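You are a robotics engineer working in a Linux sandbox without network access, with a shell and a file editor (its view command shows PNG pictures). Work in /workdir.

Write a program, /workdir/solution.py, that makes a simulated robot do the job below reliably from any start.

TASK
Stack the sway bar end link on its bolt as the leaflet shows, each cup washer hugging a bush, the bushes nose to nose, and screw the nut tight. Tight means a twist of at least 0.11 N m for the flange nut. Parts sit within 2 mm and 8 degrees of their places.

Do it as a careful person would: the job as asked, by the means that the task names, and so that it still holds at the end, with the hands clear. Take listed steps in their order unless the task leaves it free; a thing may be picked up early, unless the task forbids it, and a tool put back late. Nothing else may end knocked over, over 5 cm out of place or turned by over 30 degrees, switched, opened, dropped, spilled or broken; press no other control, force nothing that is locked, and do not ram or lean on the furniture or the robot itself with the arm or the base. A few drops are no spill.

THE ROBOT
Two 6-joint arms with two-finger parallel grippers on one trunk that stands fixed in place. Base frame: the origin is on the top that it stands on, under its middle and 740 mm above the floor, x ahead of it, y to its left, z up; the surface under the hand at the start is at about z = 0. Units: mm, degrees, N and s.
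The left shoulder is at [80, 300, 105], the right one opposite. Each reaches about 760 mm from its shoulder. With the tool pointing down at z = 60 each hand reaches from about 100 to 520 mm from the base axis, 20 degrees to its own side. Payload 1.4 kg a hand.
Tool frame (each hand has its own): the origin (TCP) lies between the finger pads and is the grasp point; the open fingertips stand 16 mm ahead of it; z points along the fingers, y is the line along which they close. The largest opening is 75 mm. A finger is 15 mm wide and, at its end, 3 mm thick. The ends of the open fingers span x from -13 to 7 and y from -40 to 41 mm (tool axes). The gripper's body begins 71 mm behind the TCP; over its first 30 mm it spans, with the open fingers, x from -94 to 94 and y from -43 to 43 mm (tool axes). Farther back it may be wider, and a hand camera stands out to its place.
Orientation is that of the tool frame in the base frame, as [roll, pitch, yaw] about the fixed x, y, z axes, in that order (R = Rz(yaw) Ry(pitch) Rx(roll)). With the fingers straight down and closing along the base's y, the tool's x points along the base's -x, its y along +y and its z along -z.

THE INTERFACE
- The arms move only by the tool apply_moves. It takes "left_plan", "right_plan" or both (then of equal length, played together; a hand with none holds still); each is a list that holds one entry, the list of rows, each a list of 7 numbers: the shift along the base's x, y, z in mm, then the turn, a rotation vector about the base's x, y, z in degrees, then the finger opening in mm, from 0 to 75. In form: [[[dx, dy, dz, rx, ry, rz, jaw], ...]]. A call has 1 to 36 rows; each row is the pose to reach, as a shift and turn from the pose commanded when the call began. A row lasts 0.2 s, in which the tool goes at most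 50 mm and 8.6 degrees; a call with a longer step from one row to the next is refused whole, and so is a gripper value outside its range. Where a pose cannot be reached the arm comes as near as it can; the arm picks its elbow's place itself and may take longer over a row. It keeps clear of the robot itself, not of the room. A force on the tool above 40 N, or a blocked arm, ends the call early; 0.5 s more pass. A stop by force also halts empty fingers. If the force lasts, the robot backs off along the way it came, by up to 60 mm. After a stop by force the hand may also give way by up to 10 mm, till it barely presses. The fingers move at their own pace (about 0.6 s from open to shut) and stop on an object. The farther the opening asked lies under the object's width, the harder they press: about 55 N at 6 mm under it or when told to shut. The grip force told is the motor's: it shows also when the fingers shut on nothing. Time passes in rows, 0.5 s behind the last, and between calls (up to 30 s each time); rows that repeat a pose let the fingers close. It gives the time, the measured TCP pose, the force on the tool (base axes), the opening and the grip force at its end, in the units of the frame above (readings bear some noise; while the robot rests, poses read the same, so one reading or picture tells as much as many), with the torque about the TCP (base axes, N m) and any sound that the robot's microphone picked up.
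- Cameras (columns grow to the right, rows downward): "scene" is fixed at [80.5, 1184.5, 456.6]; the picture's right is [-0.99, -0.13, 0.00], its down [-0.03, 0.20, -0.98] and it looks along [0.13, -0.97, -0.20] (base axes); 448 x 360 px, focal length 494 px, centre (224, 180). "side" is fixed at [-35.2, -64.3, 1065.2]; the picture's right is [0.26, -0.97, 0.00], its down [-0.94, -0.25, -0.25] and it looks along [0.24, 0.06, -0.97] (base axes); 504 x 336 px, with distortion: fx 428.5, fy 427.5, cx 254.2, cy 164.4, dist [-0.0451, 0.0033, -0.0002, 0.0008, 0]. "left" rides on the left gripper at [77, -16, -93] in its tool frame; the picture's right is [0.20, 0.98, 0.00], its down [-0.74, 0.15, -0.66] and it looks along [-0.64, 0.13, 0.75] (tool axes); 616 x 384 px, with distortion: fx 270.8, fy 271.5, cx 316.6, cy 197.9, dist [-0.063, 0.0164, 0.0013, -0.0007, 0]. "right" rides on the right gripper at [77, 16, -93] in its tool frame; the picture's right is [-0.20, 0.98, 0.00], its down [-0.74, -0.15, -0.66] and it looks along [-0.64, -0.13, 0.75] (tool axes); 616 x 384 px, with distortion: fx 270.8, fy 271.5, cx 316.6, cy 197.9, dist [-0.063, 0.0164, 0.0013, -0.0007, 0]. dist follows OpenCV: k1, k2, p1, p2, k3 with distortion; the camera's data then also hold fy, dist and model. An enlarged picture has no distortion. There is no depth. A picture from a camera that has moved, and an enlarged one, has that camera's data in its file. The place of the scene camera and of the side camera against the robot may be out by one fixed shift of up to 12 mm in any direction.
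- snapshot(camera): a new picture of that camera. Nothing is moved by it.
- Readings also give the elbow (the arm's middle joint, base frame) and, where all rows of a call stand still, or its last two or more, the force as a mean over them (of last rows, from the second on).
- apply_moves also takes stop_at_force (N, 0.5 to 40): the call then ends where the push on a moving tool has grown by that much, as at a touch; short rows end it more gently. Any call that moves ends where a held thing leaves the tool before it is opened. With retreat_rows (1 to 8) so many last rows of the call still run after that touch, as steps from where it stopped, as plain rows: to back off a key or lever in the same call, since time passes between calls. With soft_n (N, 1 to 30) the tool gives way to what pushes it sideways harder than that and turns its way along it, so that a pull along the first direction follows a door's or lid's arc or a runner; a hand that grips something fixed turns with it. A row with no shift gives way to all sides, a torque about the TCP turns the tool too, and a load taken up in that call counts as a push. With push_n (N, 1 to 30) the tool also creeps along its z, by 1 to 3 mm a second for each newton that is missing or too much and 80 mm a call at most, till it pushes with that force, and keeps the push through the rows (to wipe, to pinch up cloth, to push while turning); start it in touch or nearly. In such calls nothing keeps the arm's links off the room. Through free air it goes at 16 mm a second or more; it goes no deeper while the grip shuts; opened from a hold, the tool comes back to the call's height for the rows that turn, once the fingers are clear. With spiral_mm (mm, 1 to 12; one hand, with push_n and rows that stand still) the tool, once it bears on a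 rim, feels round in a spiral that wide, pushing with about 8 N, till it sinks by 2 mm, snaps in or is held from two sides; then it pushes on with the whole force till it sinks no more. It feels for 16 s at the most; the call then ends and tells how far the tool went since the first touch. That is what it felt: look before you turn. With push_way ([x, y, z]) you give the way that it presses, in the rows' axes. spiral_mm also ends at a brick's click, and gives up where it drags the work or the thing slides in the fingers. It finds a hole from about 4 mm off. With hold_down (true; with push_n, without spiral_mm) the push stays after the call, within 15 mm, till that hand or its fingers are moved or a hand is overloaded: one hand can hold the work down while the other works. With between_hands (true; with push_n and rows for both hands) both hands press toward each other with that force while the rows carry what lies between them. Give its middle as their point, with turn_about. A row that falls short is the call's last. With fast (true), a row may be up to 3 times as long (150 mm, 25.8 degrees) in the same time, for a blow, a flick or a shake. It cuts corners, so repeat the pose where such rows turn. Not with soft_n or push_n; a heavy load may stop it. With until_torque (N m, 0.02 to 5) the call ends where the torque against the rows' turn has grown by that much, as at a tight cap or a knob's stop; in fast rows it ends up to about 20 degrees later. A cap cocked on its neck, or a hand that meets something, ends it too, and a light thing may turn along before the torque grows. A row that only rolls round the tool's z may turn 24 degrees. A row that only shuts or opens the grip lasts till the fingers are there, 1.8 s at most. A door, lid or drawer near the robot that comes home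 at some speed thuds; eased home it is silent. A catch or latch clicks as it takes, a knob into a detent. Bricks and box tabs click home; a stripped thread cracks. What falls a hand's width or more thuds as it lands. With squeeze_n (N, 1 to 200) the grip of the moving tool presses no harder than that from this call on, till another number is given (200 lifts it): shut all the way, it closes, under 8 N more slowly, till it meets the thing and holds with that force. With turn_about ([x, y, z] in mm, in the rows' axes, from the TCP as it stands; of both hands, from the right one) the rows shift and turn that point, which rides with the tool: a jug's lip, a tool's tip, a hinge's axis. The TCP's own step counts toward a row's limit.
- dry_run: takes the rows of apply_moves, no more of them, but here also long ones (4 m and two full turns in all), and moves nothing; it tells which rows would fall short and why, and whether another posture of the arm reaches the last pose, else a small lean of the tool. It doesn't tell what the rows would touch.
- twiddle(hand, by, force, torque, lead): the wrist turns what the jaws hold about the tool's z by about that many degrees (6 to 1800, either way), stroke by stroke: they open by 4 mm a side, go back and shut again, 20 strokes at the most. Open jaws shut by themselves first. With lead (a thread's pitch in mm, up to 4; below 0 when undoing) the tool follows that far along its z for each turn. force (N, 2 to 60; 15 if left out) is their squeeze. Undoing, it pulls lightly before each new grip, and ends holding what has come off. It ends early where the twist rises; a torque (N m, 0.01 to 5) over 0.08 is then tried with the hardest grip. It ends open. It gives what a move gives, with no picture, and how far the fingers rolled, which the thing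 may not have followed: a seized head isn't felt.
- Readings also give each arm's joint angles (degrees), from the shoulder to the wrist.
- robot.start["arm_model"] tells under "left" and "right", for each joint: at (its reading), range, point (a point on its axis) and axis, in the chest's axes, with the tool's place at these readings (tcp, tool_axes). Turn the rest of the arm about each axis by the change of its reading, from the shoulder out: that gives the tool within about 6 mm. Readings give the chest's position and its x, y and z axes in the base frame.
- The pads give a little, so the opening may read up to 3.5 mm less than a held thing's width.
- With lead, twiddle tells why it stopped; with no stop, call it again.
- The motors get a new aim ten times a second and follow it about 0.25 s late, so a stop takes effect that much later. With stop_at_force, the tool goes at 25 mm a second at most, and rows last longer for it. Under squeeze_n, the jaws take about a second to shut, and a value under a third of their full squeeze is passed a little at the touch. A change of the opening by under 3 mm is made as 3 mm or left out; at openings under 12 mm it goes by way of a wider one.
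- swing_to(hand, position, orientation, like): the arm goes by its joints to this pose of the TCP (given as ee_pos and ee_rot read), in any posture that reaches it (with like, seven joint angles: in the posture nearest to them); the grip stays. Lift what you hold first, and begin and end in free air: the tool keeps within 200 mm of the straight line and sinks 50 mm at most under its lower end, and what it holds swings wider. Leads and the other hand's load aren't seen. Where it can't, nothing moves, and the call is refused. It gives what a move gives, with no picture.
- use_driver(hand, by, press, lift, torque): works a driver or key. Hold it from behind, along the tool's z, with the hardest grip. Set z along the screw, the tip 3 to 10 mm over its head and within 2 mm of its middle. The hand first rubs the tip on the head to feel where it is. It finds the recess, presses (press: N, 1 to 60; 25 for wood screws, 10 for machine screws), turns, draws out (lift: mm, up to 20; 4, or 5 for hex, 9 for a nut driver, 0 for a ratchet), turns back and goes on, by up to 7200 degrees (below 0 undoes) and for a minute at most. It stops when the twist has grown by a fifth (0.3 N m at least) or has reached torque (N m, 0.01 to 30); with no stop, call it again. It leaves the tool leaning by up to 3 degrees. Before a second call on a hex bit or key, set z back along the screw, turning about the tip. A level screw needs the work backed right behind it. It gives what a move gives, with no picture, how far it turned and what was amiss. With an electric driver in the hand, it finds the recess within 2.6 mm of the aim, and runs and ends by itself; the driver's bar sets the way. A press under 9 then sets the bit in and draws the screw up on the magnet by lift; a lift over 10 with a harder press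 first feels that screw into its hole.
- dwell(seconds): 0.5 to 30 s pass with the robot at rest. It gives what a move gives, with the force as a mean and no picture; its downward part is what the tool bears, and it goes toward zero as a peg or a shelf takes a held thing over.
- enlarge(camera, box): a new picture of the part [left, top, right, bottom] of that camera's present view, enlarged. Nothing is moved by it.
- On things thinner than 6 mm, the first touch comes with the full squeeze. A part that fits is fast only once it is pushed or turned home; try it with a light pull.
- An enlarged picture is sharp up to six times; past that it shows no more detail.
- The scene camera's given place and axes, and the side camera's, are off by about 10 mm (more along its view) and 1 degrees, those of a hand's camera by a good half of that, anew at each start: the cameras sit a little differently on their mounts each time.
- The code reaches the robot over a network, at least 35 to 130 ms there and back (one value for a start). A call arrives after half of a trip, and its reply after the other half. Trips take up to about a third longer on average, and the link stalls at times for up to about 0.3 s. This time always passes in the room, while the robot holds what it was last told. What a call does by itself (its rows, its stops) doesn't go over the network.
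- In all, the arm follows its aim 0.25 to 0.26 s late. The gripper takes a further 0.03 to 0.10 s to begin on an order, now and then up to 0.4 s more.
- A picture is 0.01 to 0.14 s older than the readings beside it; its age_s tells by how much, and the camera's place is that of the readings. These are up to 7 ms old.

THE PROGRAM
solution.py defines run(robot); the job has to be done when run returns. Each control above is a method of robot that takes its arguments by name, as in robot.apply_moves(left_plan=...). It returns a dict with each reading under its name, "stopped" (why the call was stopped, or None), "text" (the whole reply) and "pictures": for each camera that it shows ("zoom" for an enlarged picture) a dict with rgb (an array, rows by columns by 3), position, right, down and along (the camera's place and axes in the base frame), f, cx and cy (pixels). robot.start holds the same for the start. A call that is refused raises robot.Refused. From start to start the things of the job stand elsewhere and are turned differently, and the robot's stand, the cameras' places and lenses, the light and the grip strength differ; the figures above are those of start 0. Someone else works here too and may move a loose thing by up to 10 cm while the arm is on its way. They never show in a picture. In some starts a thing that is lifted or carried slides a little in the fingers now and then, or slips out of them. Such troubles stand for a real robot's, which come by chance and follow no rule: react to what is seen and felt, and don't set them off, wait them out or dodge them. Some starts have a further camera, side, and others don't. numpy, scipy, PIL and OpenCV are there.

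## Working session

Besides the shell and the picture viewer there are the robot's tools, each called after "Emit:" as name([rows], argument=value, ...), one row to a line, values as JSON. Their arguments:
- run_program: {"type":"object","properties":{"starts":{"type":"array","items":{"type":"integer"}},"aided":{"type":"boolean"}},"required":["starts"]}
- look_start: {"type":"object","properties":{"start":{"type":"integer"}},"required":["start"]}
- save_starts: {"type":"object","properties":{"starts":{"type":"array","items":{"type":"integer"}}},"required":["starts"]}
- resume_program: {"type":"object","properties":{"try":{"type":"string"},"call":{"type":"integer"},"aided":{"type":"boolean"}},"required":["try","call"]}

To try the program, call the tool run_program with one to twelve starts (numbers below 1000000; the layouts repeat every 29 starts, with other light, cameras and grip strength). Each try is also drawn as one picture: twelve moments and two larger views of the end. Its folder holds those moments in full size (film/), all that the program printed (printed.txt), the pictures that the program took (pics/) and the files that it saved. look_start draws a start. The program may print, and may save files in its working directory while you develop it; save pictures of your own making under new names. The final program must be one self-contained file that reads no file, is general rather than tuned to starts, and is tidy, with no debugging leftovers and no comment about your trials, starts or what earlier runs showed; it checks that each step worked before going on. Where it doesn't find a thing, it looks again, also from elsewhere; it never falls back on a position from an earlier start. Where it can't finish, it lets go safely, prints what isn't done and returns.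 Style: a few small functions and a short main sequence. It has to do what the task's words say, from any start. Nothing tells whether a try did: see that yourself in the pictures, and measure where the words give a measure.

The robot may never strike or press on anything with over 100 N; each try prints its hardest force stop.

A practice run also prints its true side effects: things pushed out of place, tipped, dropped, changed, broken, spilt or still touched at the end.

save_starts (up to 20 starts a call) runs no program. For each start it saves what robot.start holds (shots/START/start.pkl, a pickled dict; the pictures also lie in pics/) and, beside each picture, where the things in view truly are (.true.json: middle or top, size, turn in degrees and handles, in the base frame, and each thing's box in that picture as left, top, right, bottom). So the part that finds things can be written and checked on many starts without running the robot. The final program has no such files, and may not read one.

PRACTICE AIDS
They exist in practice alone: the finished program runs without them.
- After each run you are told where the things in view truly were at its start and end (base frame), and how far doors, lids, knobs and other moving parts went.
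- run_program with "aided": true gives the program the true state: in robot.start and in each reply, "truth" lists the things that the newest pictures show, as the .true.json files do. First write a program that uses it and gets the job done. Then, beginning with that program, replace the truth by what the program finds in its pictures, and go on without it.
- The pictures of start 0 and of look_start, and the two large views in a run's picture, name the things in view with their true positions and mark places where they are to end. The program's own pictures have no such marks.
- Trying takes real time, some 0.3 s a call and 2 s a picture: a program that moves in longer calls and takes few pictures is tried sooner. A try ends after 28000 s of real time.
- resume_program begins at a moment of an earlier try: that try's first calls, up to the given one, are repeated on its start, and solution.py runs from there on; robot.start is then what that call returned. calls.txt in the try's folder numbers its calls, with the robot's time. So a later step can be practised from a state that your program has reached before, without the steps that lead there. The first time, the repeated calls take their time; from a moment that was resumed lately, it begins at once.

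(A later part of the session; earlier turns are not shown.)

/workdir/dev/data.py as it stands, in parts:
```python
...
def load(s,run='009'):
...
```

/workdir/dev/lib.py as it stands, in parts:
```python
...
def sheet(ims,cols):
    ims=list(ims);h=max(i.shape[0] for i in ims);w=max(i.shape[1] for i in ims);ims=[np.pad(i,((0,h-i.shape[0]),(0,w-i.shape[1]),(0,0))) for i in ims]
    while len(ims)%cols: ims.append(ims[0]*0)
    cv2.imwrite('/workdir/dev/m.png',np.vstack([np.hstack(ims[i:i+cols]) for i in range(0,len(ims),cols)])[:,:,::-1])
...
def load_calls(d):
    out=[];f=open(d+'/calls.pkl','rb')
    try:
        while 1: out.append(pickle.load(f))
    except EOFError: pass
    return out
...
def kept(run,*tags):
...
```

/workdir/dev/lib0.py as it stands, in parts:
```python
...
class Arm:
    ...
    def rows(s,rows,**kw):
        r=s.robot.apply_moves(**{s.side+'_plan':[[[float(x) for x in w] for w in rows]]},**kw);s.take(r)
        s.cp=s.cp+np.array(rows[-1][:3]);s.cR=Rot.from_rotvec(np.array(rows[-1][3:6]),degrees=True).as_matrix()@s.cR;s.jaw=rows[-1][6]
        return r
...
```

Emit:
run_program(starts=[3,10,7])

```text
start 3: the program ran to its end; ended at 436 s after 261 calls; force stops 0; side effects: link tube is still touched; picture: runs/013_start3/film.png
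truly, at the start (base frame, mm): cup washer middle [200.0, 139.0, 27.0], turned -114.0 degrees; blue link bush middle [393.0, -49.0, 10.0], turned -165.0 degrees; blue link bush middle [287.0, -267.0, 22.0], turned -77.0 degrees; cup washer middle [175.0, 84.0, 24.0], turned -114.0 degrees; spacer tube middle [373.0, 5.0, 23.0], turned -18.0 degrees; cup washer middle [226.0, 61.0, 27.0], turned -114.0 degrees; yellow link bush middle [327.0, -381.0, 10.0], turned -126.0 degrees; yellow link bush middle [341.0, -254.0, 22.0], turned -77.0 degrees; cup washer middle [251.0, 116.0, 24.0], turned -114.0 degrees; flange nut middle [375.0, 349.0, 6.0], turned -11.0 degrees; bush board middle [301.0, -202.0, 11.0], turned -77.0 degrees; end link leaflet middle [571.0, -64.0, 133.0], turned -87.0 degrees; washer board middle [201.0, 72.0, 15.0], turned -114.0 degrees
truly, at the end (base frame, mm): cup washer middle [200.0, 137.0, 27.0], turned -114.0 degrees; blue link bush middle [305.0, -30.0, 57.0], turned 178.0 degrees; blue link bush middle [305.0, -30.0, 76.0], turned -99.0 degrees; cup washer middle [305.0, -31.0, 85.0], turned -126.0 degrees; spacer tube middle [315.0, -22.0, 223.0], turned -21.0 degrees; cup washer middle [305.0, -30.0, 48.0], turned -101.0 degrees; yellow link bush middle [327.0, -381.0, 10.0], turned -126.0 degrees; yellow link bush middle [341.0, -255.0, 22.0], turned -78.0 degrees; cup washer middle [251.0, 114.0, 24.0], turned -114.0 degrees; flange nut middle [375.0, 349.0, 6.0], turned -11.0 degrees; bush board middle [301.0, -202.0, 11.0], turned -78.0 degrees; washer board middle [201.0, 71.0, 15.0], turned -114.0 degrees; end link leaflet middle [571.0, -64.0, 133.0], turned -87.0 degrees
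the tube could not be lined up with the bolt

start 10: the program ran to its end; ended at 619 s after 403 calls; force stops 0; side effects: link bush10 is still touched; picture: runs/013_start10/film.png
truly, at the start (base frame, mm): cup washer middle [284.0, 197.0, 27.0], turned -126.0 degrees; blue link bush middle [216.0, -160.0, 10.0], turned -87.0 degrees; blue link bush middle [274.0, -357.0, 22.0], turned -100.0 degrees; cup washer middle [249.0, 148.0, 24.0], turned -126.0 degrees; spacer tube middle [418.0, -7.0, 23.0], turned 13.0 degrees; cup washer middle [294.0, 115.0, 27.0], turned -126.0 degrees; yellow link bush middle [378.0, -28.0, 10.0], turned -175.0 degrees; yellow link bush middle [329.0, -367.0, 22.0], turned -100.0 degrees; cup washer middle [330.0, 164.0, 24.0], turned -126.0 degrees; flange nut middle [206.0, -94.0, 6.0], turned 172.0 degrees; bush board middle [313.0, -303.0, 11.0], turned -100.0 degrees; washer board middle [272.0, 132.0, 15.0], turned -126.0 degrees; end link leaflet middle [585.0, 84.0, 133.0], turned -83.0 degrees
truly, at the end (base frame, mm): cup washer middle [306.0, -30.0, 135.0], turned -89.0 degrees; blue link bush middle [305.0, -30.0, 56.0], turned -165.0 degrees; blue link bush middle [305.0, -30.0, 75.0], turned -81.0 degrees; cup washer middle [248.0, 149.0, 24.0], turned -126.0 degrees; spacer tube middle [305.0, -30.0, 110.0], turned 11.0 degrees; cup washer middle [305.0, -30.0, 47.0], turned 165.0 degrees; yellow link bush middle [303.0, -29.0, 206.0], turned 150.0 degrees; yellow link bush middle [328.0, -367.0, 22.0], turned -101.0 degrees; cup washer middle [305.0, -30.0, 84.0], turned -100.0 degrees; flange nut middle [206.0, -94.0, 6.0], turned 172.0 degrees; washer board middle [271.0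, 132.0, 15.0], turned -126.0 degrees; end link leaflet middle [585.0, 84.0, 133.0], turned -83.0 degrees; bush board middle [312.0, -302.0, 11.0], turned -101.0 degrees
the yellow bush could not be lined up with the bolt

start 7: the program ran to its end; ended at 179 s after 106 calls; force stops 0; side effects: link washer00 is still touched; picture: runs/013_start7/film.png
truly, at the start (base frame, mm): cup washer middle [297.0, 260.0, 27.0], turned -90.0 degrees; blue link bush middle [329.0, -418.0, 10.0], turned -93.0 degrees; blue link bush middle [371.0, -334.0, 22.0], turned -84.0 degrees; cup washer middle [297.0, 200.0, 24.0], turned -90.0 degrees; spacer tube middle [336.0, 48.0, 8.0], turned 1.0 degrees; cup washer middle [353.0, 200.0, 27.0], turned -90.0 degrees; yellow link bush middle [470.0, -278.0, 10.0], turned 160.0 degrees; yellow link bush middle [427.0, -328.0, 22.0], turned -84.0 degrees; cup washer middle [353.0, 260.0, 24.0], turned -90.0 degrees; flange nut middle [162.0, 247.0, 6.0], turned 34.0 degrees; bush board middle [392.0, -271.0, 11.0], turned -84.0 degrees; washer board middle [325.0, 200.0, 15.0], turned -90.0 degrees; end link leaflet middle [520.0, 64.0, 133.0], turned -84.0 degrees
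truly, at the end (base frame, mm): cup washer middle [341.0, 75.0, 251.0], turned 155.0 degrees; blue link bush middle [329.0, -418.0, 10.0], turned -93.0 degrees; blue link bush middle [371.0, -334.0, 22.0], turned -84.0 degrees; cup washer middle [297.0, 200.0, 24.0], turned -90.0 degrees; spacer tube middle [336.0, 48.0, 8.0], turned 1.0 degrees; cup washer middle [353.0, 200.0, 27.0], turned -90.0 degrees; yellow link bush middle [470.0, -278.0, 10.0], turned 160.0 degrees; yellow link bush middle [427.0, -328.0, 22.0], turned -84.0 degrees; cup washer middle [353.0, 260.0, 24.0], turned -90.0 degrees; flange nut middle [162.0, 247.0, 6.0], turned 34.0 degrees; end link leaflet middle [520.0, 64.0, 133.0], turned -84.0 degrees; bush board middle [392.0, -271.0, 11.0], turned -84.0 degrees; washer board middle [325.0, 200.0, 15.0], turned -90.0 degrees
the washer slipped out of the fingers
```

```bash
cd /workdir; sed -n '/checkpoint 0/,$p' runs/013_start3/log.txt | grep -v "stand by\|travel\|look" | cut -c1-200
```

```text
[89 20] checkpoint 0 89
[92 21] plan washer 1 right -0.76 [219.02  65.23  26.53] [ 70.41  14.38 108.5   29.86 105.45  30.28] 47.3 49.17 30.0
[98 22] before washer [218.68  61.81  26.02] [ 0.01 -0.    1.  ] 0.8
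[100 22] at [-0.2  -0.14 -0.36] [-0.4, 0.9, 1.1]
[100 22] made up [-0.2  -0.14 -0.36] [-0.4, 0.9, 1.1]
[101 22] gripped 31.9 56.7 [ 0.08  0.22 -0.8 ] [0.0, -0.7, 2.1]
[109 22] held washer [298.21 -29.19 219.24] [-0.01  0.01  1.  ] 0.81
[112 22] held washer [299.9  -29.21 197.95] [ 0. -0.  1.] 0.8
[113 22] beside washer [301.12 -28.43 197.16] [ 0. -0.  1.] 0.75
[113 22] align [ 1.08 -0.07] 0.17 [-0.11 -1.21  6.95] [ 1.6 -1.8] [ 0.79 -0.84] [ 0.09 -1.04 -1.14]
[115 22] held washer [301.49 -29.43 199.22] [ 0. -0.  1.] 0.81
[116 22] beside washer [302.48 -28.78 198.52] [ 0. -0.  1.] 0.73
[116 22] align [-0.09 -0.15] 0.2 [ 0.45 -1.32  8.22] [ 1.3 -0.9] [ 1.25 -1.05] [ 0.49 -0.23  0.24]
[117 22] entered [ 0.93  0.56 -2.95] [2.0, 1.0, 1.0]
[118 22] carried [-0.12 -0.44 -1.19] [1.1, 0.7, 0.2] [-0.03, 0.03, -0.02]
[119 22] released None ['clock: 204.3', "right joints allow a turn about the tool's z of: [120.0, -120.0]", 'heard: thud']
[124 23] seat washer [298.86 -28.73  44.12] [ 0.01 -0.01  1.  ] 0.66
[124 23] seat [-2.8  -0.32 -3.88]
[124 23] checkpoint 1 124
[125 24] plan blue bush 1 right -0.41 [386.62 -48.92   6.61] [ 37.99  16.79 110.93  21.41  91.11   1.26] 42 48.93 30.0
[131 24] before blue bush [387.46 -47.07   4.12] [0.02 0.   1.  ] 0.81
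[133 24] at [-1.31  0.29 -0.07] [-1.6, -1.4, -0.2]
[133 24] made up [-1.31  0.29 -0.07] [-1.6, -1.4, -0.2]
[134 24] gripped 27.6 57.4 [-0.67  0.31 -0.67] [-1.2, -0.9, -0.1]
[139 24] held blue bush [304.19 -31.74 228.04] [-0.01 -0.01  1.  ] 0.81
[142 24] held blue bush [301.45 -29.58 204.31] [-0.  0.  1.] 0.84
[143 24] beside blue bush [300.81 -29.9  204.44] [-0.  0.  1.] 0.81
[143 24] align [1.93 1.01] 0.05 [-0.2  -1.18  6.81] [ 1.3 -0.8] [0.73 1.38] [-0.12 -1.06 -1.23]
[145 24] held blue bush [304.86 -29.12 204.29] [0. 0. 1.] 0.82
[146 24] beside blue bush [304.51 -29.32 204.43] [0. 0. 1.] 0.8
[146 25] align [-2.    1.08] 0.28 [ 2.58 -0.4   6.79] [-0.1 -0.4] [ 2.06 -1.78] [ 1.5  -0.51 -1.16]
[148 25] held blue bush [302.63 -29.15 205.3 ] [-0. -0.  1.] 0.83
[149 25] beside blue bush [301.94 -29.47 205.35] [-0. -0.  1.] 0.79
[149 25] align [0.75 0.7 ] 0.06 [ 0.25 -0.59  7.8 ] [ 0.6 -0.2] [0.6  0.77] [-0.18 -1.1  -0.19]
[151 25] held blue bush [304.93 -28.9  205.2 ] [ 0. -0.  1.] 0.82
[152 25] beside blue bush [304.84 -29.05 205.59] [ 0. -0.  1.] 0.79
[152 25] align [-2.34  0.94] 0.09 [ 2.34 -0.12  7.7 ] [-0.6 -0.2] [ 1.69 -1.94] [ 1.54 -0.45 -0.29]
[154 25] held blue bush [302.23 -28.61 205.65] [-0.01  0.    1.  ] 0.83
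[155 25] beside blue bush [302.47 -28.54 205.81] [-0.01  0.    1.  ] 0.78
[155 25] align [0.41 0.49] 0.31 [-0.26 -0.22  8.15] [-0.1 -0.5] [-0.01  0.07] [-0.35 -0.62  0.12]
[156 25] entered [ 0.04  0.04 -0.22] [0.5, 1.0, 1.9]
[157 25] carried [-0.3  -0.22 -0.24] [1.3, 1.8, 1.3] [-0.05, -0.03, 0.02]
[158 25] released None ['clock: 270.5', "right joints allow a turn about the tool's z of: [120.0, -120.0]"]
[162 25] seat blue bush [298.53 -27.27  52.83] [ 0.02 -0.01  1.  ] 0.64
[162 25] seat [-4.18  0.91 -4.27]
[162 25] checkpoint 2 162
[165 26] plan blue bush -1 right 0.44 [ 280.73 -266.83   18.85] [ -4.4  -12.89 137.89  45.76  60.32 -75.43] 42 48.83 30.0
[169 26] before blue bush [ 281.91 -266.62   18.55] [-0.02 -0.01 -1.  ] 0.84
[171 26] at [-0.54  0.31 -0.52] [-0.4, -1.0, 0.4]
[171 26] made up [-0.54  0.31 -0.52] [-0.4, -1.0, 0.4]
[172 26] gripped 26.4 57.1 [-0.58  0.31 -0.81] [-1.6, 0.1, 0.9]
[177 27] held blue bush [306.35 -30.91 227.3 ] [ 0.01  0.   -1.  ] 0.79
[180 27] held blue bush [303.74 -28.91 203.72] [-0.   -0.01 -1.  ] 0.8
[181 27] beside blue bush [302.88 -29.38 203.59] [-0.   -0.01 -1.  ] 0.66
[181 27] align [-0.98  0.52] 0.44 [ 1.   -0.79  6.22] [0.2 1.1] [1.26 0.52] [ 1.02 -0.72 -1.7 ]
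[183 27] held blue bush [302.66 -29.19 204.8 ] [-0. -0. -1.] 0.8
[184 27] beside blue bush [301.77 -29.68 204.68] [-0. -0. -1.] 0.67
[184 27] align [-0.1   1.02] 0.08 [ 0.31 -0.54  7.3 ] [-0.2  0.6] [0.61 1.03] [-0.04 -0.72 -0.7 ]
[186 27] held blue bush [303.07 -28.37 206.93] [ 0.01  0.   -1.  ] 0.78
[187 27] beside blue bush [302.21 -28.82 206.72] [ 0.01  0.   -1.  ] 0.68
[187 27] align [-0.61  0.13] 0.37 [1.06 0.43 9.43] [-0.1  0.3] [ 0.42 -0.16] [ 0.48 -0.18  1.38]
[188 27] entered [ 0.41 -0.32 -2.62] [1.0, 1.1, -0.3]
[189 27] carried [ 0.01 -1.06 -1.53] [1.0, 1.8, 0.9] [-0.03, 0.05, -0.04]
[190 27] released None ['clock: 322.8', "right joints allow a turn about the tool's z of: [120.0, -120.0]"]
[194 28] seat blue bush [298.67 -27.48  72.22] [-0.02  0.01 -1.  ] 0.67
[194 28] seat [-3.27  1.37 -3.88]
[194 28] checkpoint 3 194
[197 29] plan washer -1 right -0.43 [166.19  88.82  24.46] [ 76.1   13.31 111.69  23.43  95.45  11.34] 47.3 48.85 30.0
[202 29] before washer [167.65  83.22  23.3 ] [-0.02  0.01 -1.  ] 0.82
[204 29] at [0.75 0.3  1.43] [-0.4, -0.1, 0.0]
[205 29] made up [ 0.28  0.   -0.93] [-0.3, -1.4, 0.2]
[206 29] gripped 32.1 56.6 [ 0.38 -0.11 -1.32] [-0.8, -1.4, -0.5]
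[213 29] held washer [299.89 -25.74 226.06] [ 0.04 -0.   -1.  ] 0.82
[216 29] held washer [303.03 -29.21 198.16] [ 0. -0. -1.] 0.78
[217 29] beside washer [303.63 -28.94 197.88] [ 0. -0. -1.] 0.74
[217 29] align [-1.48  0.41] 0.23 [ 1.1  -0.38  7.16] [-0.3 -0.3] [ 1.05 -1.56] [ 0.96 -0.44 -0.73]
[219 29] held washer [301.52 -29.3  198.44] [-0.   -0.01 -1.  ] 0.8
[220 30] beside washer [302.48 -28.84 197.81] [-0.   -0.01 -1.  ] 0.74
[220 30] align [-0.22  0.18] 0.36 [-0.49 -0.75  7.44] [-0.1 -0.2] [ 0.18 -0.35] [-0.07 -0.48 -0.51]
[221 30] entered [ 0.24 -0.06 -1.17] [1.2, 1.9, 0.6]
[222 30] carried [ 0.09 -0.53 -1.08] [1.0, 0.6, 1.3] [-0.05, 0.02, -0.03]
[223 30] released None ['clock: 378.0', "right joints allow a turn about the tool's z of: [120.0, -120.0]"]
[227 30] seat washer [298.97 -27.35  81.93] [-0.01 -0.   -1.  ] 0.64
[227 30] seat [-3.09  1.09 -3.27]
[227 30] checkpoint 4 227
[230 31] plan tube 1 left -0.36 [364.89   8.54  19.41] [ 41.72  15.79 110.43  18.82  83.59  -6.13] 30 -53.34 35.0
[234 31] before tube [366.26   8.26  17.83] [ 0.03 -0.02  1.  ] 0.75
[236 31] at [0.71 0.6  0.83] [-1.1, 0.1, 0.2]
[236 31] made up [0.71 0.6  0.83] [-1.1, 0.1, 0.2]
[237 31] gripped 14.8 57.3 [ 1.8  -0.81  0.78] [-1.2, 0.4, -0.3]
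[242 31] held tube [305.48 -23.16 239.29] [-0.03  0.    1.  ] 0.88
[245 31] held tube [303.5  -27.76 216.68] [ 0.01 -0.02  1.  ] 0.81
[246 31] beside tube [304.48 -28.58 217.79] [ 0.01 -0.02  1.  ] 0.77
[246 31] align [-1.39 -0.82] 1.3 [1.13 1.08 6.19] [0.  0.9] [-1.57  1.25] [ 1.22  0.75 -1.69]
[248 31] held tube [300.59 -28.18 219.26] [-0.01  0.01  1.  ] 0.91
[249 31] beside tube [301.61 -29.07 220.16] [-0.01  0.01  1.  ] 0.89
[249 31] align [5.32 4.61] 1.1 [-1.47  0.29  8.76] [-6.2  0.4] [0.81 0.13] [-0.91 -0.25  0.62]
[251 32] held tube [308.91 -23.77 216.64] [ 0.01 -0.02  1.  ] 0.82
[252 32] beside tube [309.7  -24.42 217.58] [ 0.01 -0.02  1.  ] 0.78
[252 32] align [0.21 1.4 ] 1.16 [3.83 3.35 6.14] [-6.2  0.3] [-5.08  1.18] [ 2.39  0.27 -1.67]
[254 32] held tube [310.12 -22.62 215.42] [ 0.   -0.01  1.  ] 0.8
[255 32] beside tube [310.89 -23.31 216.13] [ 0.   -0.01  1.  ] 0.78
[255 32] align [-0.82  0.86] 0.55 [2.87 2.34 4.92] [-3.7  0.1] [-3.68  1.28] [ 1.35 -0.74 -3.07]
[257 32] held tube [308.54 -19.33 219.5 ] [ 0.01 -0.01  1.  ] 0.76
[258 32] beside tube [309.42 -20.07 220.52] [ 0.01 -0.01  1.  ] 0.67
[258 32] align [ 2.96 -0.55] 0.96 [-0.25  4.49  9.  ] [-4.7  0.1] [-2.99 -2.32] [-0.77  2.27  1.1 ]
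[260 32] held tube [313.04 -20.63 219.39] [-0.01  0.01  1.  ] 0.79
[261 32] beside tube [313.91 -21.42 220.15] [-0.01  0.01  1.  ] 0.78
[261 32] align [0.04 3.16] 1.09 [3.07 1.07 8.89] [-5.2  0.2] [-2.94  2.48] [ 1.84 -1.11  0.79]
[261 32] TROUBLE the tube could not be lined up with the bolt
```

```bash
cd /workdir; sed -n '/checkpoint 4/,$p' runs/013_start10/log.txt | grep -v "stand by\|travel\|look" | cut -c1-200; echo;  sed -n '/checkpoint 0/,$p' runs/013_start7/log.txt | cut -c1-200; cd dev; python - <<'E'
from lib import *
c=load_calls('/workdir/runs/013_start7');print(c[-1][2]['text'][-700:], c[-1][2]['left_gripper_width'])
E
```

```text
[283 41] checkpoint 4 283
[286 41] plan tube 1 right -0.25 [408.13  -6.42  19.87] [38.07 26.07 94.36 28.85 84.34 -3.67] 30 48.29 30.0
[291 42] before tube [408.61  -5.63  19.86] [0.02 0.01 1.  ] 0.84
[293 42] at [ 1.81 -0.34  1.69] [-0.9, -1.3, 1.1]
[296 42] made up [ 0.61  1.95 -0.33] [-0.1, 0.6, 0.5]
[297 42] gripped 14.8 51.9 [ 0.56  2.05 -0.36] [-0.9, -1.1, 0.2]
[302 42] held tube [297.6  -33.08 239.7 ] [-0. -0.  1.] 0.92
[305 42] held tube [299.21 -31.01 218.18] [-0.  0.  1.] 0.92
[306 42] beside tube [298.32 -31.8  219.74] [-0.  0.  1.] 0.74
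[306 42] align [-2.58  1.78] 0.19 [ 1.14 -0.9   7.68] [-1.6  2. ] [1.43 0.59] [ 1.01 -0.85 -0.33]
[308 42] held tube [295.53 -29.98 218.1 ] [0. 0. 1.] 0.9
[309 42] beside tube [294.85 -30.68 219.85] [0. 0. 1.] 0.66
[309 42] align [1.41 1.42] 0.18 [-1.5   0.06  7.6 ] [-1.2  0.3] [-1.    2.22] [-1.05 -0.62 -0.42]
[311 42] held tube [297.73 -27.23 220.18] [-0. -0.  1.] 0.92
[312 42] beside tube [296.75 -28.07 221.75] [-0. -0.  1.] 0.74
[312 42] align [-0.34 -1.88] 0.22 [1.22 2.48 9.68] [0.1 0.2] [-1.13 -1.  ] [0.8  1.25 1.69]
[314 43] held tube [297.29 -28.77 218.58] [-0. -0.  1.] 0.91
[315 43] beside tube [296.59 -29.51 220.44] [-0. -0.  1.] 0.73
[315 43] align [-1.23 -0.04] 0.04 [0.8  0.99 8.08] [-1.   0.9] [-0.24 -0.21] [-0.21  0.26  0.1 ]
[317 43] held tube [295.94 -29.44 216.32] [0.   0.01 1.  ] 0.91
[318 43] beside tube [294.87 -30.34 217.98] [0.   0.01 1.  ] 0.67
[318 43] align [1.59 0.61] 0.38 [-0.04  0.02  5.82] [ 0.5 -0.3] [-0.04  1.39] [-0.02 -0.49 -2.2 ]
[320 43] held tube [296.27 -28.36 218.58] [-0. -0.  1.] 0.91
[321 43] beside tube [295.54 -29.1  220.36] [-0. -0.  1.] 0.72
[321 43] align [ 0.41 -0.15] 0.11 [0.16 1.4  8.08] [-0.6 -0.1] [-0.98  0.19] [-1.17  0.6   0.07]
[322 43] entered [-0.51 -0.14 -1.45] [1.2, 0.9, 0.0]
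[323 43] carried [-0.4  -0.34 -0.61] [0.9, 1.1, 0.7] [0.01, -0.01, -0.03]
[324 43] released None ['clock: 497.8', "right joints allow a turn about the tool's z of: [120.0, -120.0]"]
[328 43] seat tube [295.37 -30.05 109.42] [-0.01 -0.01  1.  ] 0.61
[328 43] seat [-0.67 -0.63 -1.28]
[328 43] checkpoint 5 328
[331 44] plan washer 1 left -0.66 [274.43 195.49  29.22] [ 14.19  -9.74 133.56  47.07  59.99 -76.74] 47.3 -54.64 30.0
[335 44] before washer [275.45 199.25  29.39] [ 0.01 -0.    1.  ] 0.65
[337 44] at [ 0.27 -1.87  0.17] [0.4, 0.8, 0.7]
[339 44] made up [-0.3  -0.64 -1.01] [-2.4, -0.5, 0.6]
[340 44] gripped 31.9 51.8 [-0.4  -0.63 -1.2 ] [0.0, -0.5, -0.7]
[345 45] held washer [297.66 -28.13 221.47] [-0.    0.01  1.  ] 0.67
[348 45] held washer [298.44 -31.08 198.86] [-0.  0.  1.] 0.66
[349 45] beside washer [298.45 -31.04 199.08] [-0.  0.  1.] 0.51
[349 45] align [-1.54  1.29] 0.3 [ 2.4  -1.67  7.86] [-0.4  0.8] [-0.69  2.76] [ 2.32 -1.56 -0.14]
[351 45] held washer [298.71 -30.6  200.32] [-0.  0.  1.] 0.7
[352 45] beside washer [298.88 -30.8  200.45] [-0.  0.  1.] 0.49
[352 45] align [-1.99  1.03] 0.24 [ 2.24 -1.01  9.32] [-0.2  0.4] [-1.01  2.42] [ 1.94 -0.96  1.21]
[354 45] held washer [297.67 -28.52 196.42] [ 0.01 -0.01  1.  ] 0.66
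[355 45] beside washer [297.78 -28.67 196.41] [ 0.01 -0.01  1.  ] 0.53
[355 45] align [-0.96 -1.2 ] 0.47 [0.97 1.18 5.42] [0.  0.2] [-1.51 -0.18] [ 0.92  1.12 -2.48]
[357 45] held washer [297.48 -29.56 197.89] [0. 0. 1.] 0.67
[358 45] beside washer [297.76 -29.95 197.85] [0. 0. 1.] 0.51
[358 45] align [-0.66  0.18] 0.22 [0.72 0.21 6.89] [-0.3  0.2] [-0.67  0.74] [ 0.79  0.12 -1.11]
[359 45] entered [0.24 0.25 0.15] [1.5, -1.2, 1.7]
[360 45] carried [0.12 0.69 1.06] [1.0, -1.3, 0.9] [0.03, 0.0, 0.0]
[361 45] released None ['clock: 556.2', "left joints allow a turn about the tool's z of: [120.0, -120.0]"]
[365 46] seat washer [295.56 -29.63 134.72] [-0.02  0.03  1.  ] 0.52
[365 46] seat [-1.38  0.12 -1.48]
[365 46] checkpoint 6 365
[368 47] plan yellow bush 1 right -0.1 [369.12 -28.36   7.61] [ 34.9   22.43 102.87  32.47  65.92 -44.74] 42 48.48 30.0
[373 47] before yellow bush [367.19 -28.1    7.68] [ 0.01 -0.    1.  ] 0.84
[375 47] at [ 0.16 -1.91 -0.9 ] [-0.4, -0.1, 0.4]
[378 47] made up [ 0.52  0.7  -1.24] [-0.5, -0.3, -0.7]
[379 47] gripped 26.9 52.8 [ 0.6   0.75 -1.08] [0.0, -1.0, -0.4]
[384 47] held yellow bush [296.98 -34.73 225.54] [0.   0.01 1.  ] 0.81
[387 47] held yellow bush [297.31 -30.16 203.87] [0. 0. 1.] 0.79
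[388 47] beside yellow bush [297.01 -30.89 205.39] [0. 0. 1.] 0.66
[388 47] align [-0.46  0.87] 0.21 [ 0.36 -0.43  6.37] [-0.4  0.5] [0.56 0.66] [ 0.43 -0.34 -1.62]
[390 48] held yellow bush [296.84 -28.67 206.03] [-0.  0.  1.] 0.78
[391 48] beside yellow bush [296.71 -29.29 207.63] [-0.  0.  1.] 0.63
[391 48] align [-0.82  0.  ] 0.14 [0.23 1.07 8.53] [-1.2  0.3] [-0.67 -0.35] [-0.02  0.67  0.52]
[393 48] held yellow bush [295.47 -29.49 204.71] [0. 0. 1.] 0.8
[394 48] beside yellow bush [295.38 -30.17 206.58] [0. 0. 1.] 0.65
[394 48] align [0.83 0.61] 0.25 [-0.72 -0.12  7.21] [-0.3  0.1] [-0.37  1.13] [-0.54 -0.81 -0.74]
[396 48] held yellow bush [294.72 -28.97 206.06] [0. 0. 1.] 0.78
[397 48] beside yellow bush [294.33 -29.81 207.77] [0. 0. 1.] 0.64
[397 48] align [1.74 0.32] 0.07 [-1.31  0.31  8.56] [-0.2  0.1] [-1.08  1.68] [-1.47 -0.05  0.55]
[399 48] held yellow bush [297.73 -28.18 205.33] [-0. -0.  1.] 0.79
[400 48] beside yellow bush [297.57 -28.89 207.08] [-0. -0.  1.] 0.64
[400 48] align [-1.48 -0.76] 0.09 [1.82 1.06 7.83] [0.  0.1] [ 0.39 -1.54] [ 1.26  0.47 -0.19]
[402 48] held yellow bush [295.11 -28.64 204.75] [-0.  0.  1.] 0.79
[403 48] beside yellow bush [294.71 -29.45 206.27] [-0.  0.  1.] 0.67
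[403 49] align [ 1.79 -0.8 ] 0.02 [-0.77  0.62  7.25] [0.8 0.1] [-0.97  1.05] [-1.02  0.41 -0.81]
[403 49] TROUBLE the yellow bush could not be lined up with the bolt

[88 20] checkpoint 0 88
[88 21] stand by [  4.87 -21.46 110.91  65.54  60.86   6.05] 0.87
[89 21] travel right [  4.87 -21.46 110.91  65.54  60.86   6.05] 0
[91 21] plan washer 1 left -0.58 [304.5  257.93  28.61] [ 24.26  -4.45 130.87  51.32 126.7   75.56] 47.3 -51.6 35.0
[93 21] travel left [ 29.63  -6.82 124.95  63.23 127.32  82.01] 2
[97 21] before washer [305.93 257.03  26.73] [-0.    0.01  1.  ] 0.87
[99 21] at [-1.59  0.22 -1.57] [-1.0, 0.9, -0.8]
[102 21] made up [-1.45  0.28 -2.52] [0.5, 0.5, -0.8]
[103 21] gripped 31.8 50.2 [-0.66 -0.05 -2.4 ] [0.0, 0.7, -0.9]
[105 21] travel left [51.74 15.08 68.04 68.25 92.3  -0.01] 1
[106 21] TROUBLE the washer slipped out of the fingers
left_mean force: [-0.67, 0.86, -1.31]
left_torque: [-0.02, -0.01, 0.05]
left_gripper_width: 4.9
left_grasp_force: 50.2
left_joint angles: [36.6, 3.0, 0.0, 81.3, 67.0, 92.3, 10.5]
left_elbow: [86.9, 280.1, 369.0]
right_ee_pos: [272.1, -196.6, 195.7]
right_ee_rot: [149.0, 21.4, 178.7]
right_ft_force: [0.9, -0.5, 0.4]
right_mean force: [0.84, 0.03, 0.49]
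right_torque: [-0.02, -0.01, -0.03]
right_gripper_width: 74.9
right_grasp_force: 0.1
right_joint angles: [5.1, -21.3, 0.0, 111.1, 65.4, 61.5, 6.7]
right_elbow: [-15.1, -307.0, 350.9]
left joints allow a turn about the tool's z of: [130.0, -110.0]
chest position: [-0.1, -0.1, 104.9]
chest axes: [[1.0, 0.0, 0.0], [0.0, 1.0, 0.0], [0.0, 0.0, 1.0]] 4.9
```

View /workdir/runs/013_start7/film.png

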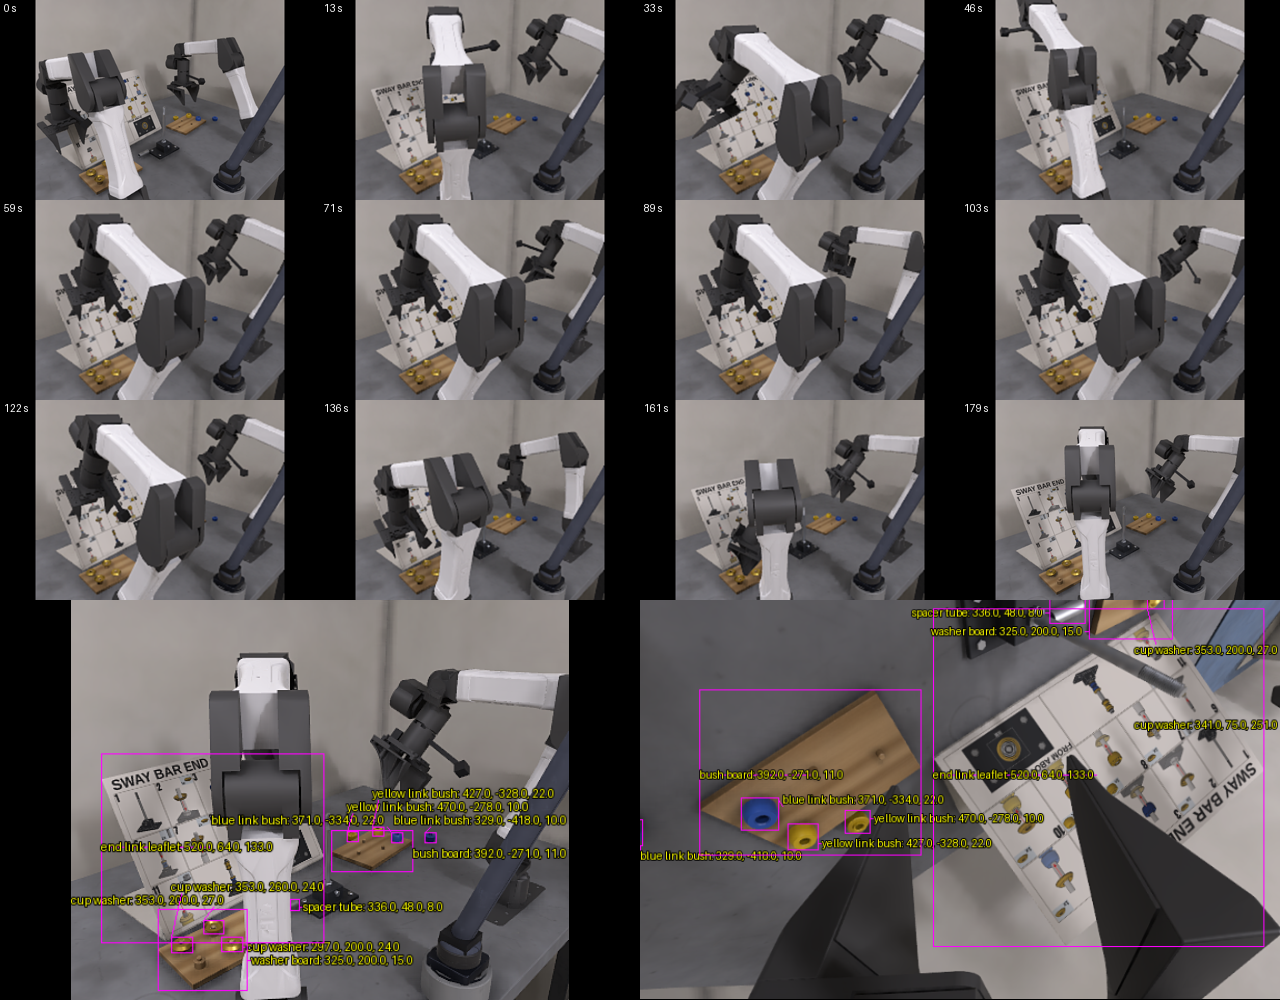

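```bash
cd /workdir; tail -8 runs/013_start7/calls.txt | cut -c1-400; cd dev; python - <<'E'
from lib import *
for d,idx in (('013_start7',(102,103,105)),('012_start2',(159,160,161))):
  c=load_calls('/workdir/runs/'+d)
  for i in idx:
    r=c[i][2];print(d,i,c[i][0],[len(v[0]) for k,v in c[i][1].items() if 'plan' in k],r.get('stopped'),r.get('left_gripper_width'),r.get('right_gripper_width'),r.get('left_ee_pos'),r.get('right_ee_pos'),[l for l in r['text'].split('\n') if not l.startswith(('left_','right_','chest'))])
E
sed -n '/^\[15[0-9]/p;/^\[16[0-9]/p' ../runs/012_start2/log.txt | cut -c1-200
```

```text
99 168.6 s apply_moves
100 169.4 s apply_moves
101 170.2 s apply_moves
102 171.0 s apply_moves
103 172.2 s apply_moves
104 174.2 s apply_moves
105 174.3 s dry_run
106 178.5 s apply_moves
013_start7 102 apply_moves [2] None 31.8 74.9 [298.0, 264.3, 34.8] [272.3, -196.7, 195.8] ['clock: 172.2', "left joints allow a turn about the tool's z of: [210.0, -40.0]"]
013_start7 103 apply_moves [7] None 31.8 74.9 [298.3, 264.5, 76.0] [272.2, -196.7, 195.8] ['clock: 174.2', "left joints allow a turn about the tool's z of: [210.0, -40.0]"]
013_start7 105 apply_moves [17] None 4.9 74.9 [339.4, 90.7, 221.1] [272.1, -196.6, 195.7] ['clock: 178.5', "left joints allow a turn about the tool's z of: [130.0, -110.0]"]
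012_start2 159 apply_moves [18] None 75.0 47.4 [171.8, 186.3, 209.1] [295.9, 175.7, 57.1] ['clock: 270.7', "right joints allow a turn about the tool's z of: [110.0, -30.0]"]
012_start2 160 apply_moves [10] None 75.0 47.4 [171.6, 186.3, 209.1] [301.3, 184.0, 47.8] ['clock: 273.3', "right joints allow a turn about the tool's z of: [110.0, -40.0]"]
012_start2 161 apply_moves [2] stopped in row 2 (right hand): the held thing left the tool; the commanded pose is now the measured one 75.0 0.0 [171.5, 186.3, 209.1] [302.4, 186.2, 54.9] ['clock: 274.7', "right joints allow a turn about the tool's z of: [110.0, -30.0]", 'stopped in row 2 (right hand): the held thing left the tool; the commanded pose is now the measured one']
[151 27] plan washer -1 right 1.27 [311.38 177.5   24.85] [62.89 48.71 56.97 47.01 88.83  2.45] 47.3 48.36 25.0
[151 27] stand by [  4.18 -40.   119.21  81.2   59.99  34.7 ] 1.46
[152 27] travel left [  4.18 -40.   119.21  81.2   59.99  34.7 ] 0 36.5 35.14
[155 27] travel right [62.93 43.43 57.99 51.28 88.84  2.49] 2 26.47 26.28
[159 27] before washer [309.32 174.91  21.92] [-0.01  0.   -1.  ] 0.8
[161 27] at [-0.11  1.52  8.06] [-1.3, -1.6, -0.2]
[162 27] stopped right stopped in row 2 (right hand): the held thing left the tool; the commanded pose is now the measured one [62.86 46.97 57.83 46.48 88.62  2.59] [62.84 47.7  59.45 45.49 88.46  2.5
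[162 27] gripped 0.0 41.4 [ 1.8   3.37 14.31] [-0.8, -2.1, -0.3]
[163 27] lifted 0.0
[164 27] travel right [47.79  8.63 70.64 73.33 87.69 -0.37] 1 18.68 6.74
[167 27] held washer [307.48 -34.44 213.47] [-0.04 -0.06 -1.  ] 0.23
[167 27] in hand [ 7.06 -5.   15.05] [ 7.76 -0.   17.76] 2.72
```

```bash
cd /workdir; cat > solution.py <<'E'
import pickle,numpy as np
from scipy.spatial.transform import Rotation as Ro
def run(robot):
    f=open('/workdir/runs/013_start7/calls.pkl','rb');c=[]
    try:
        while 1:c.append(pickle.load(f))
    except EOFError:pass
    def pic(): robot.enlarge(camera='left',box=[216,150,416,330])
    pic()
    for k in range(3):
        r=robot.dwell(seconds=3);print('dwell',r['left_gripper_width'])
    pic()
    P=np.array(c[105][1]['left_plan'][0]);p=np.zeros(3);R=Ro.identity()
    for i in range(0,len(P),2):
        Q=P[i:i+2];rows=np.c_[Q[:,:3]-p,(Ro.from_rotvec(Q[:,3:6],degrees=True)*R.inv()).as_rotvec(degrees=True),Q[:,6]]
        p,R=Q[-1,:3],Ro.from_rotvec(Q[-1,3:6],degrees=True)
        r=robot.apply_moves(left_plan=[rows.tolist()]);print(i,r['left_ee_pos'],r['left_gripper_width'],r['left_grasp_force'],r['stopped']);pic()
E
```

```text
(no output)
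```

Emit:
resume_program(try="013_start7", call=104)

```text
start 7: the program ran to its end; ended at 195 s after 23 calls; force stops 0; side effects: link washer00 is still touched; picture: runs/014_start7/film.png
truly, at the start (base frame, mm): cup washer middle [297.0, 260.0, 27.0], turned -90.0 degrees; blue link bush middle [329.0, -418.0, 10.0], turned -93.0 degrees; blue link bush middle [371.0, -334.0, 22.0], turned -84.0 degrees; cup washer middle [297.0, 200.0, 24.0], turned -90.0 degrees; spacer tube middle [336.0, 48.0, 8.0], turned 1.0 degrees; cup washer middle [353.0, 200.0, 27.0], turned -90.0 degrees; yellow link bush middle [470.0, -278.0, 10.0], turned 160.0 degrees; yellow link bush middle [427.0, -328.0, 22.0], turned -84.0 degrees; cup washer middle [353.0, 260.0, 24.0], turned -90.0 degrees; flange nut middle [162.0, 247.0, 6.0], turned 34.0 degrees; bush board middle [392.0, -271.0, 11.0], turned -84.0 degrees; washer board middle [325.0, 200.0, 15.0], turned -90.0 degrees; end link leaflet middle [520.0, 64.0, 133.0], turned -84.0 degrees
truly, at the end (base frame, mm): cup washer middle [340.0, 75.0, 248.0], turned 155.0 degrees; blue link bush middle [329.0, -418.0, 10.0], turned -93.0 degrees; blue link bush middle [371.0, -334.0, 22.0], turned -84.0 degrees; cup washer middle [297.0, 200.0, 24.0], turned -90.0 degrees; spacer tube middle [336.0, 48.0, 8.0], turned 1.0 degrees; cup washer middle [353.0, 200.0, 27.0], turned -90.0 degrees; yellow link bush middle [470.0, -278.0, 10.0], turned 160.0 degrees; yellow link bush middle [427.0, -328.0, 22.0], turned -84.0 degrees; cup washer middle [353.0, 260.0, 24.0], turned -90.0 degrees; flange nut middle [162.0, 247.0, 6.0], turned 34.0 degrees; bush board middle [392.0, -271.0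, 11.0], turned -84.0 degrees; end link leaflet middle [520.0, 64.0, 133.0], turned -84.0 degrees; washer board middle [325.0, 200.0, 15.0], turned -90.0 degrees
dwell 31.8
dwell 31.8
dwell 31.8
0 [308.3, 242.3, 91.8] 32.2 49.4 None
2 [318.9, 211.8, 113.7] 31.8 49.8 None
4 [328.6, 180.8, 138.2] 31.8 49.9 None
6 [333.7, 152.6, 160.9] 31.8 49.7 None
8 [335.8, 126.4, 184.8] 31.8 49.7 None
10 [338.2, 102.1, 211.5] 5.2 50.4 None
12 [339.0, 91.3, 221.7] 5.2 49.8 None
14 [339.0, 91.3, 221.8] 5.2 49.9 None
16 [339.0, 91.2, 221.9] 5.2 49.5 None
```

```bash
cd /workdir; python - <<'E'
import cv2,glob,numpy as np
fs=sorted(glob.glob('runs/014_start7/pics/*_zoom.png'))[-11:]
ims=[cv2.resize(cv2.imread(f),(300,270)) for f in fs]
while len(ims)%4: ims.append(ims[0]*0)
cv2.imwrite('dev/m.png',np.vstack([np.hstack(ims[i:i+4]) for i in range(0,len(ims),4)]))
print(fs)
E
```

```text
['runs/014_start7/pics/130_zoom.png', 'runs/014_start7/pics/135_zoom.png', 'runs/014_start7/pics/137_zoom.png', 'runs/014_start7/pics/139_zoom.png', 'runs/014_start7/pics/141_zoom.png', 'runs/014_start7/pics/143_zoom.png', 'runs/014_start7/pics/145_zoom.png', 'runs/014_start7/pics/148_zoom.png', 'runs/014_start7/pics/150_zoom.png', 'runs/014_start7/pics/152_zoom.png', 'runs/014_start7/pics/154_zoom.png']
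```

View /workdir/dev/m.png

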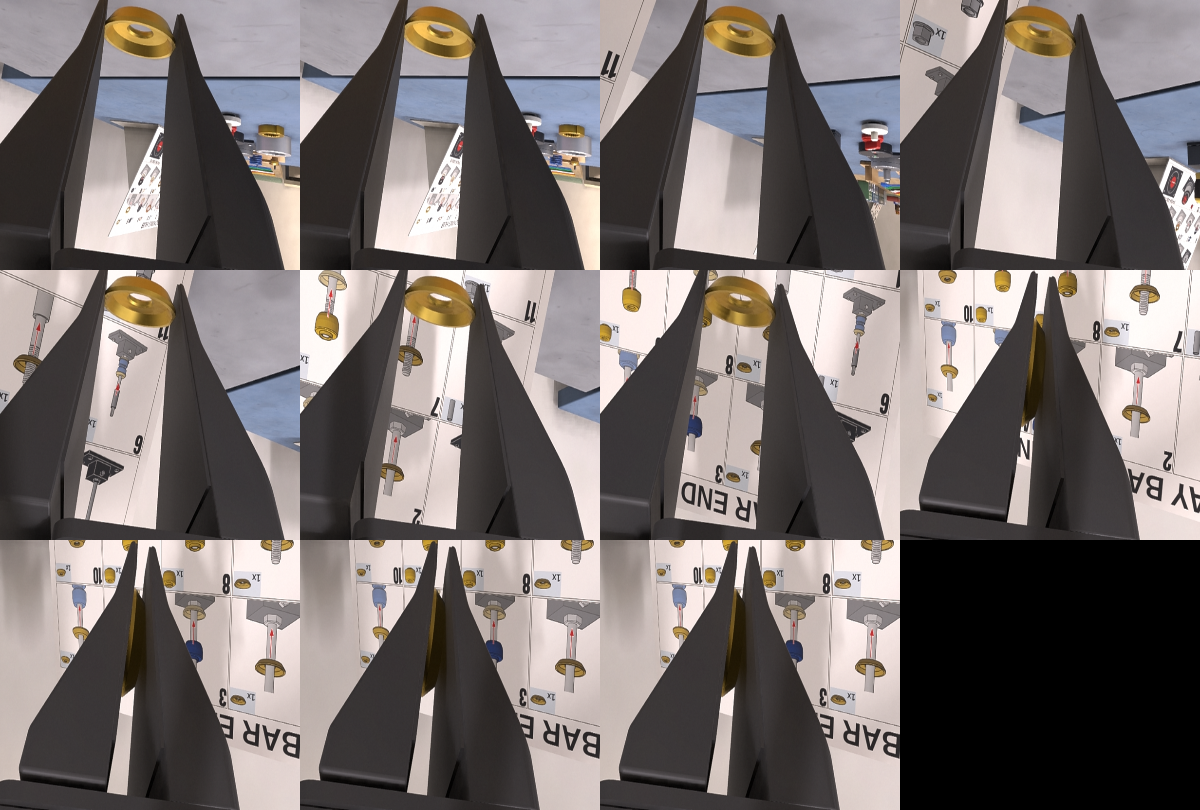

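```bash
cd /workdir; for s in 1 2 3 7 10 22; do echo == $s; grep "plan\|in hand\|gripped" runs/012_start$s/log.txt | awk '/plan/{k=$4" "$5" "$6} /gripped/{w=$4} /in hand/{print k, w, $0}' | cut -c1-150; done; cd dev; python - <<'E'
from lib import *
K=kept('014_start7')
import json
ims=[]
for f in sorted(glob.glob('/workdir/runs/014_start7/pics/*_zoom.png'))[-11:-4]:
    ims.append(cv2.resize(cv2.imread(f)[:130,130:330,::-1],None,fx=2,fy=2,interpolation=cv2.INTER_CUBIC))
print(cv2.imread(f).shape)
sheet(ims,4)
E
```

```text
== 1
washer 1 left 33.2 [107 24] in hand [-0.57 -0.42  9.56] [-0.83 -0.   10.37] 4.04
washer -1 left 33.0 [132 26] in hand [-2.11 -0.03  7.29] [-2.43  0.    6.56] 1.88
nut 1 left 16.0 [162 28] in hand [ 3.55  0.66 21.33] [ 4.61 -0.   18.63] 3.13
== 2
washer 1 right 31.5 [109 24] in hand [ 7.68  0.36 16.25] [ 7.24 -0.   15.47] 1.43
blue bush 1 27.4 [135 26] in hand [ 1.59  0.2  10.39] [ 0.69  0.   10.54] 0.52
washer -1 right 0.0 [167 27] in hand [ 7.06 -5.   15.05] [ 7.76 -0.   17.76] 2.72
tube 1 right 15.4 [193 29] in hand [ 6.12 -0.   16.5 ] [ 3.89  0.   17.45] 0.55
== 3
washer 1 right 33.1 [103 23] in hand [ 2.05  0.61 11.32] [ 1.9  -0.   11.52] 3.8
washer -1 right 32.3 [130 25] in hand [-1.99  0.31  7.72] [-2.45 -0.    7.65] 3.06
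nut 1 left 16.1 [159 28] in hand [-1.53  0.14 18.5 ] [ 0.97  0.   15.38] 1.92
== 7
washer 1 left 31.5 [107 23] in hand [-0.48 -0.38  8.42] [-1.82 -0.    9.66] 5.87
blue bush 1 27.3 [133 24] in hand [ 0.14  0.17 11.49] [-0.49 -0.   10.64] 0.12
washer -1 left 31.8 [165 26] in hand [-0.93  0.04  6.09] [-2.87  0.    6.75] 4.2
yellow bush -1 27.6 [192 27] in hand [-1.81  0.23  9.07] [-1.88 -0.    7.97] 0.5
== 10
washer 1 left 33.2 [102 24] in hand [ 0.11 -0.79 10.34] [-0.33  0.    9.94] 1.93
blue bush 1 26.9 [147 25] in hand [-0.37  0.12 10.09] [-1.15  0.   10.03] 0.41
washer -1 left 33.1 [184 27] in hand [-2.6  -0.53  6.78] [-2.36  0.    6.38] 2.5
tube 1 right 15.0 [212 28] in hand [ 5.52  0.09 15.82] [ 3.52 -0.   17.18] 0.8
nut 1 right 15.9 [240 30] in hand [ 0.59 -0.4  17.55] [ 2.    0.   15.58] 0.06
== 22
blue bush 1 26.9 [119 24] in hand [ 0.3   0.05 10.79] [ 0.8  -0.   10.11] 0.61
tube 1 right 15.2 [157 27] in hand [ 1.66  0.08 13.88] [ 1.52  0.   14.08] 0.5
yellow bush -1 27.2 [184 28] in hand [-1.82  0.17  9.69] [-1.   -0.    8.56] 1.19
nut 1 right 15.8 [213 29] in hand [ 0.63 -0.16 17.69] [ 2.21  0.   15.55] 0.33
(385, 616, 3)
```

```bash
cd /workdir; cat > solution.py <<'E'
import pickle,numpy as np
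from scipy.spatial.transform import Rotation as Ro
def run(robot):
    f=open('/workdir/runs/013_start7/calls.pkl','rb');c=[]
    try:
        while 1:c.append(pickle.load(f))
    except EOFError:pass
    def pic(): robot.enlarge(camera='left',box=[246,140,386,250])
    r=robot.apply_moves(left_plan=[c[102][1]['left_plan'][0]*4],squeeze_n=7);print(r['left_gripper_width'],r['left_grasp_force']);pic()
    robot.apply_moves(**c[103][1]);pic()
    P=np.array(c[105][1]['left_plan'][0]);p=np.zeros(3);R=Ro.identity()
    for i in range(0,len(P),2):
        Q=P[i:i+2];rows=np.c_[Q[:,:3]-p,(Ro.from_rotvec(Q[:,3:6],degrees=True)*R.inv()).as_rotvec(degrees=True),Q[:,6]]
        p,R=Q[-1,:3],Ro.from_rotvec(Q[-1,3:6],degrees=True)
        r=robot.apply_moves(left_plan=[rows.tolist()]);print(i,r['left_ee_pos'],r['left_gripper_width'],r['left_grasp_force'],r['stopped']);pic()
E
```

```text
(no output)
```

Emit:
resume_program(try="013_start7", call=102)

```text
start 7: the program ran to its end; ended at 186 s after 22 calls; force stops 0; side effects: none; picture: runs/015_start7/film.png
truly, at the start (base frame, mm): cup washer middle [297.0, 260.0, 27.0], turned -90.0 degrees; blue link bush middle [329.0, -418.0, 10.0], turned -93.0 degrees; blue link bush middle [371.0, -334.0, 22.0], turned -84.0 degrees; cup washer middle [297.0, 200.0, 24.0], turned -90.0 degrees; spacer tube middle [336.0, 48.0, 8.0], turned 1.0 degrees; cup washer middle [353.0, 200.0, 27.0], turned -90.0 degrees; yellow link bush middle [470.0, -278.0, 10.0], turned 160.0 degrees; yellow link bush middle [427.0, -328.0, 22.0], turned -84.0 degrees; cup washer middle [353.0, 260.0, 24.0], turned -90.0 degrees; flange nut middle [162.0, 247.0, 6.0], turned 34.0 degrees; bush board middle [392.0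, -271.0, 11.0], turned -84.0 degrees; washer board middle [325.0, 200.0, 15.0], turned -90.0 degrees; end link leaflet middle [520.0, 64.0, 133.0], turned -84.0 degrees
truly, at the end (base frame, mm): cup washer middle [315.0, 226.0, 15.0], turned -102.0 degrees; blue link bush middle [329.0, -418.0, 10.0], turned -93.0 degrees; blue link bush middle [371.0, -334.0, 22.0], turned -84.0 degrees; cup washer middle [296.0, 199.0, 24.0], turned -96.0 degrees; spacer tube middle [336.0, 48.0, 8.0], turned 1.0 degrees; cup washer middle [353.0, 200.0, 27.0], turned -90.0 degrees; yellow link bush middle [470.0, -278.0, 10.0], turned 160.0 degrees; yellow link bush middle [427.0, -328.0, 22.0], turned -84.0 degrees; cup washer middle [353.0, 260.0, 24.0], turned -90.0 degrees; flange nut middle [162.0, 247.0, 6.0], turned 34.0 degrees; washer board middle [325.0, 200.0, 15.0], turned -90.0 degrees; bush board middle [392.0, -271.0, 11.0], turned -84.0 degrees; end link leaflet middle [520.0, 64.0, 133.0], turned -84.0 degrees
32.5 7.2
0 [307.8, 241.6, 91.8] 31.1 0.0 None
2 [309.8, 238.6, 94.1] 18.9 0.1 stopped in row 1 (left hand): the held thing left the tool; the commanded pose is now the measured one
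4 [317.3, 211.1, 116.8] 0.0 29.2 None
6 [321.5, 183.2, 139.7] 0.0 29.8 None
8 [323.8, 157.3, 163.7] 0.0 29.3 None
10 [324.5, 134.1, 188.5] 0.0 29.2 None
12 [325.4, 122.9, 199.3] 0.0 29.5 None
14 [325.4, 122.9, 199.5] 0.0 29.5 None
16 [325.4, 122.8, 199.5] 0.0 30.0 None
```

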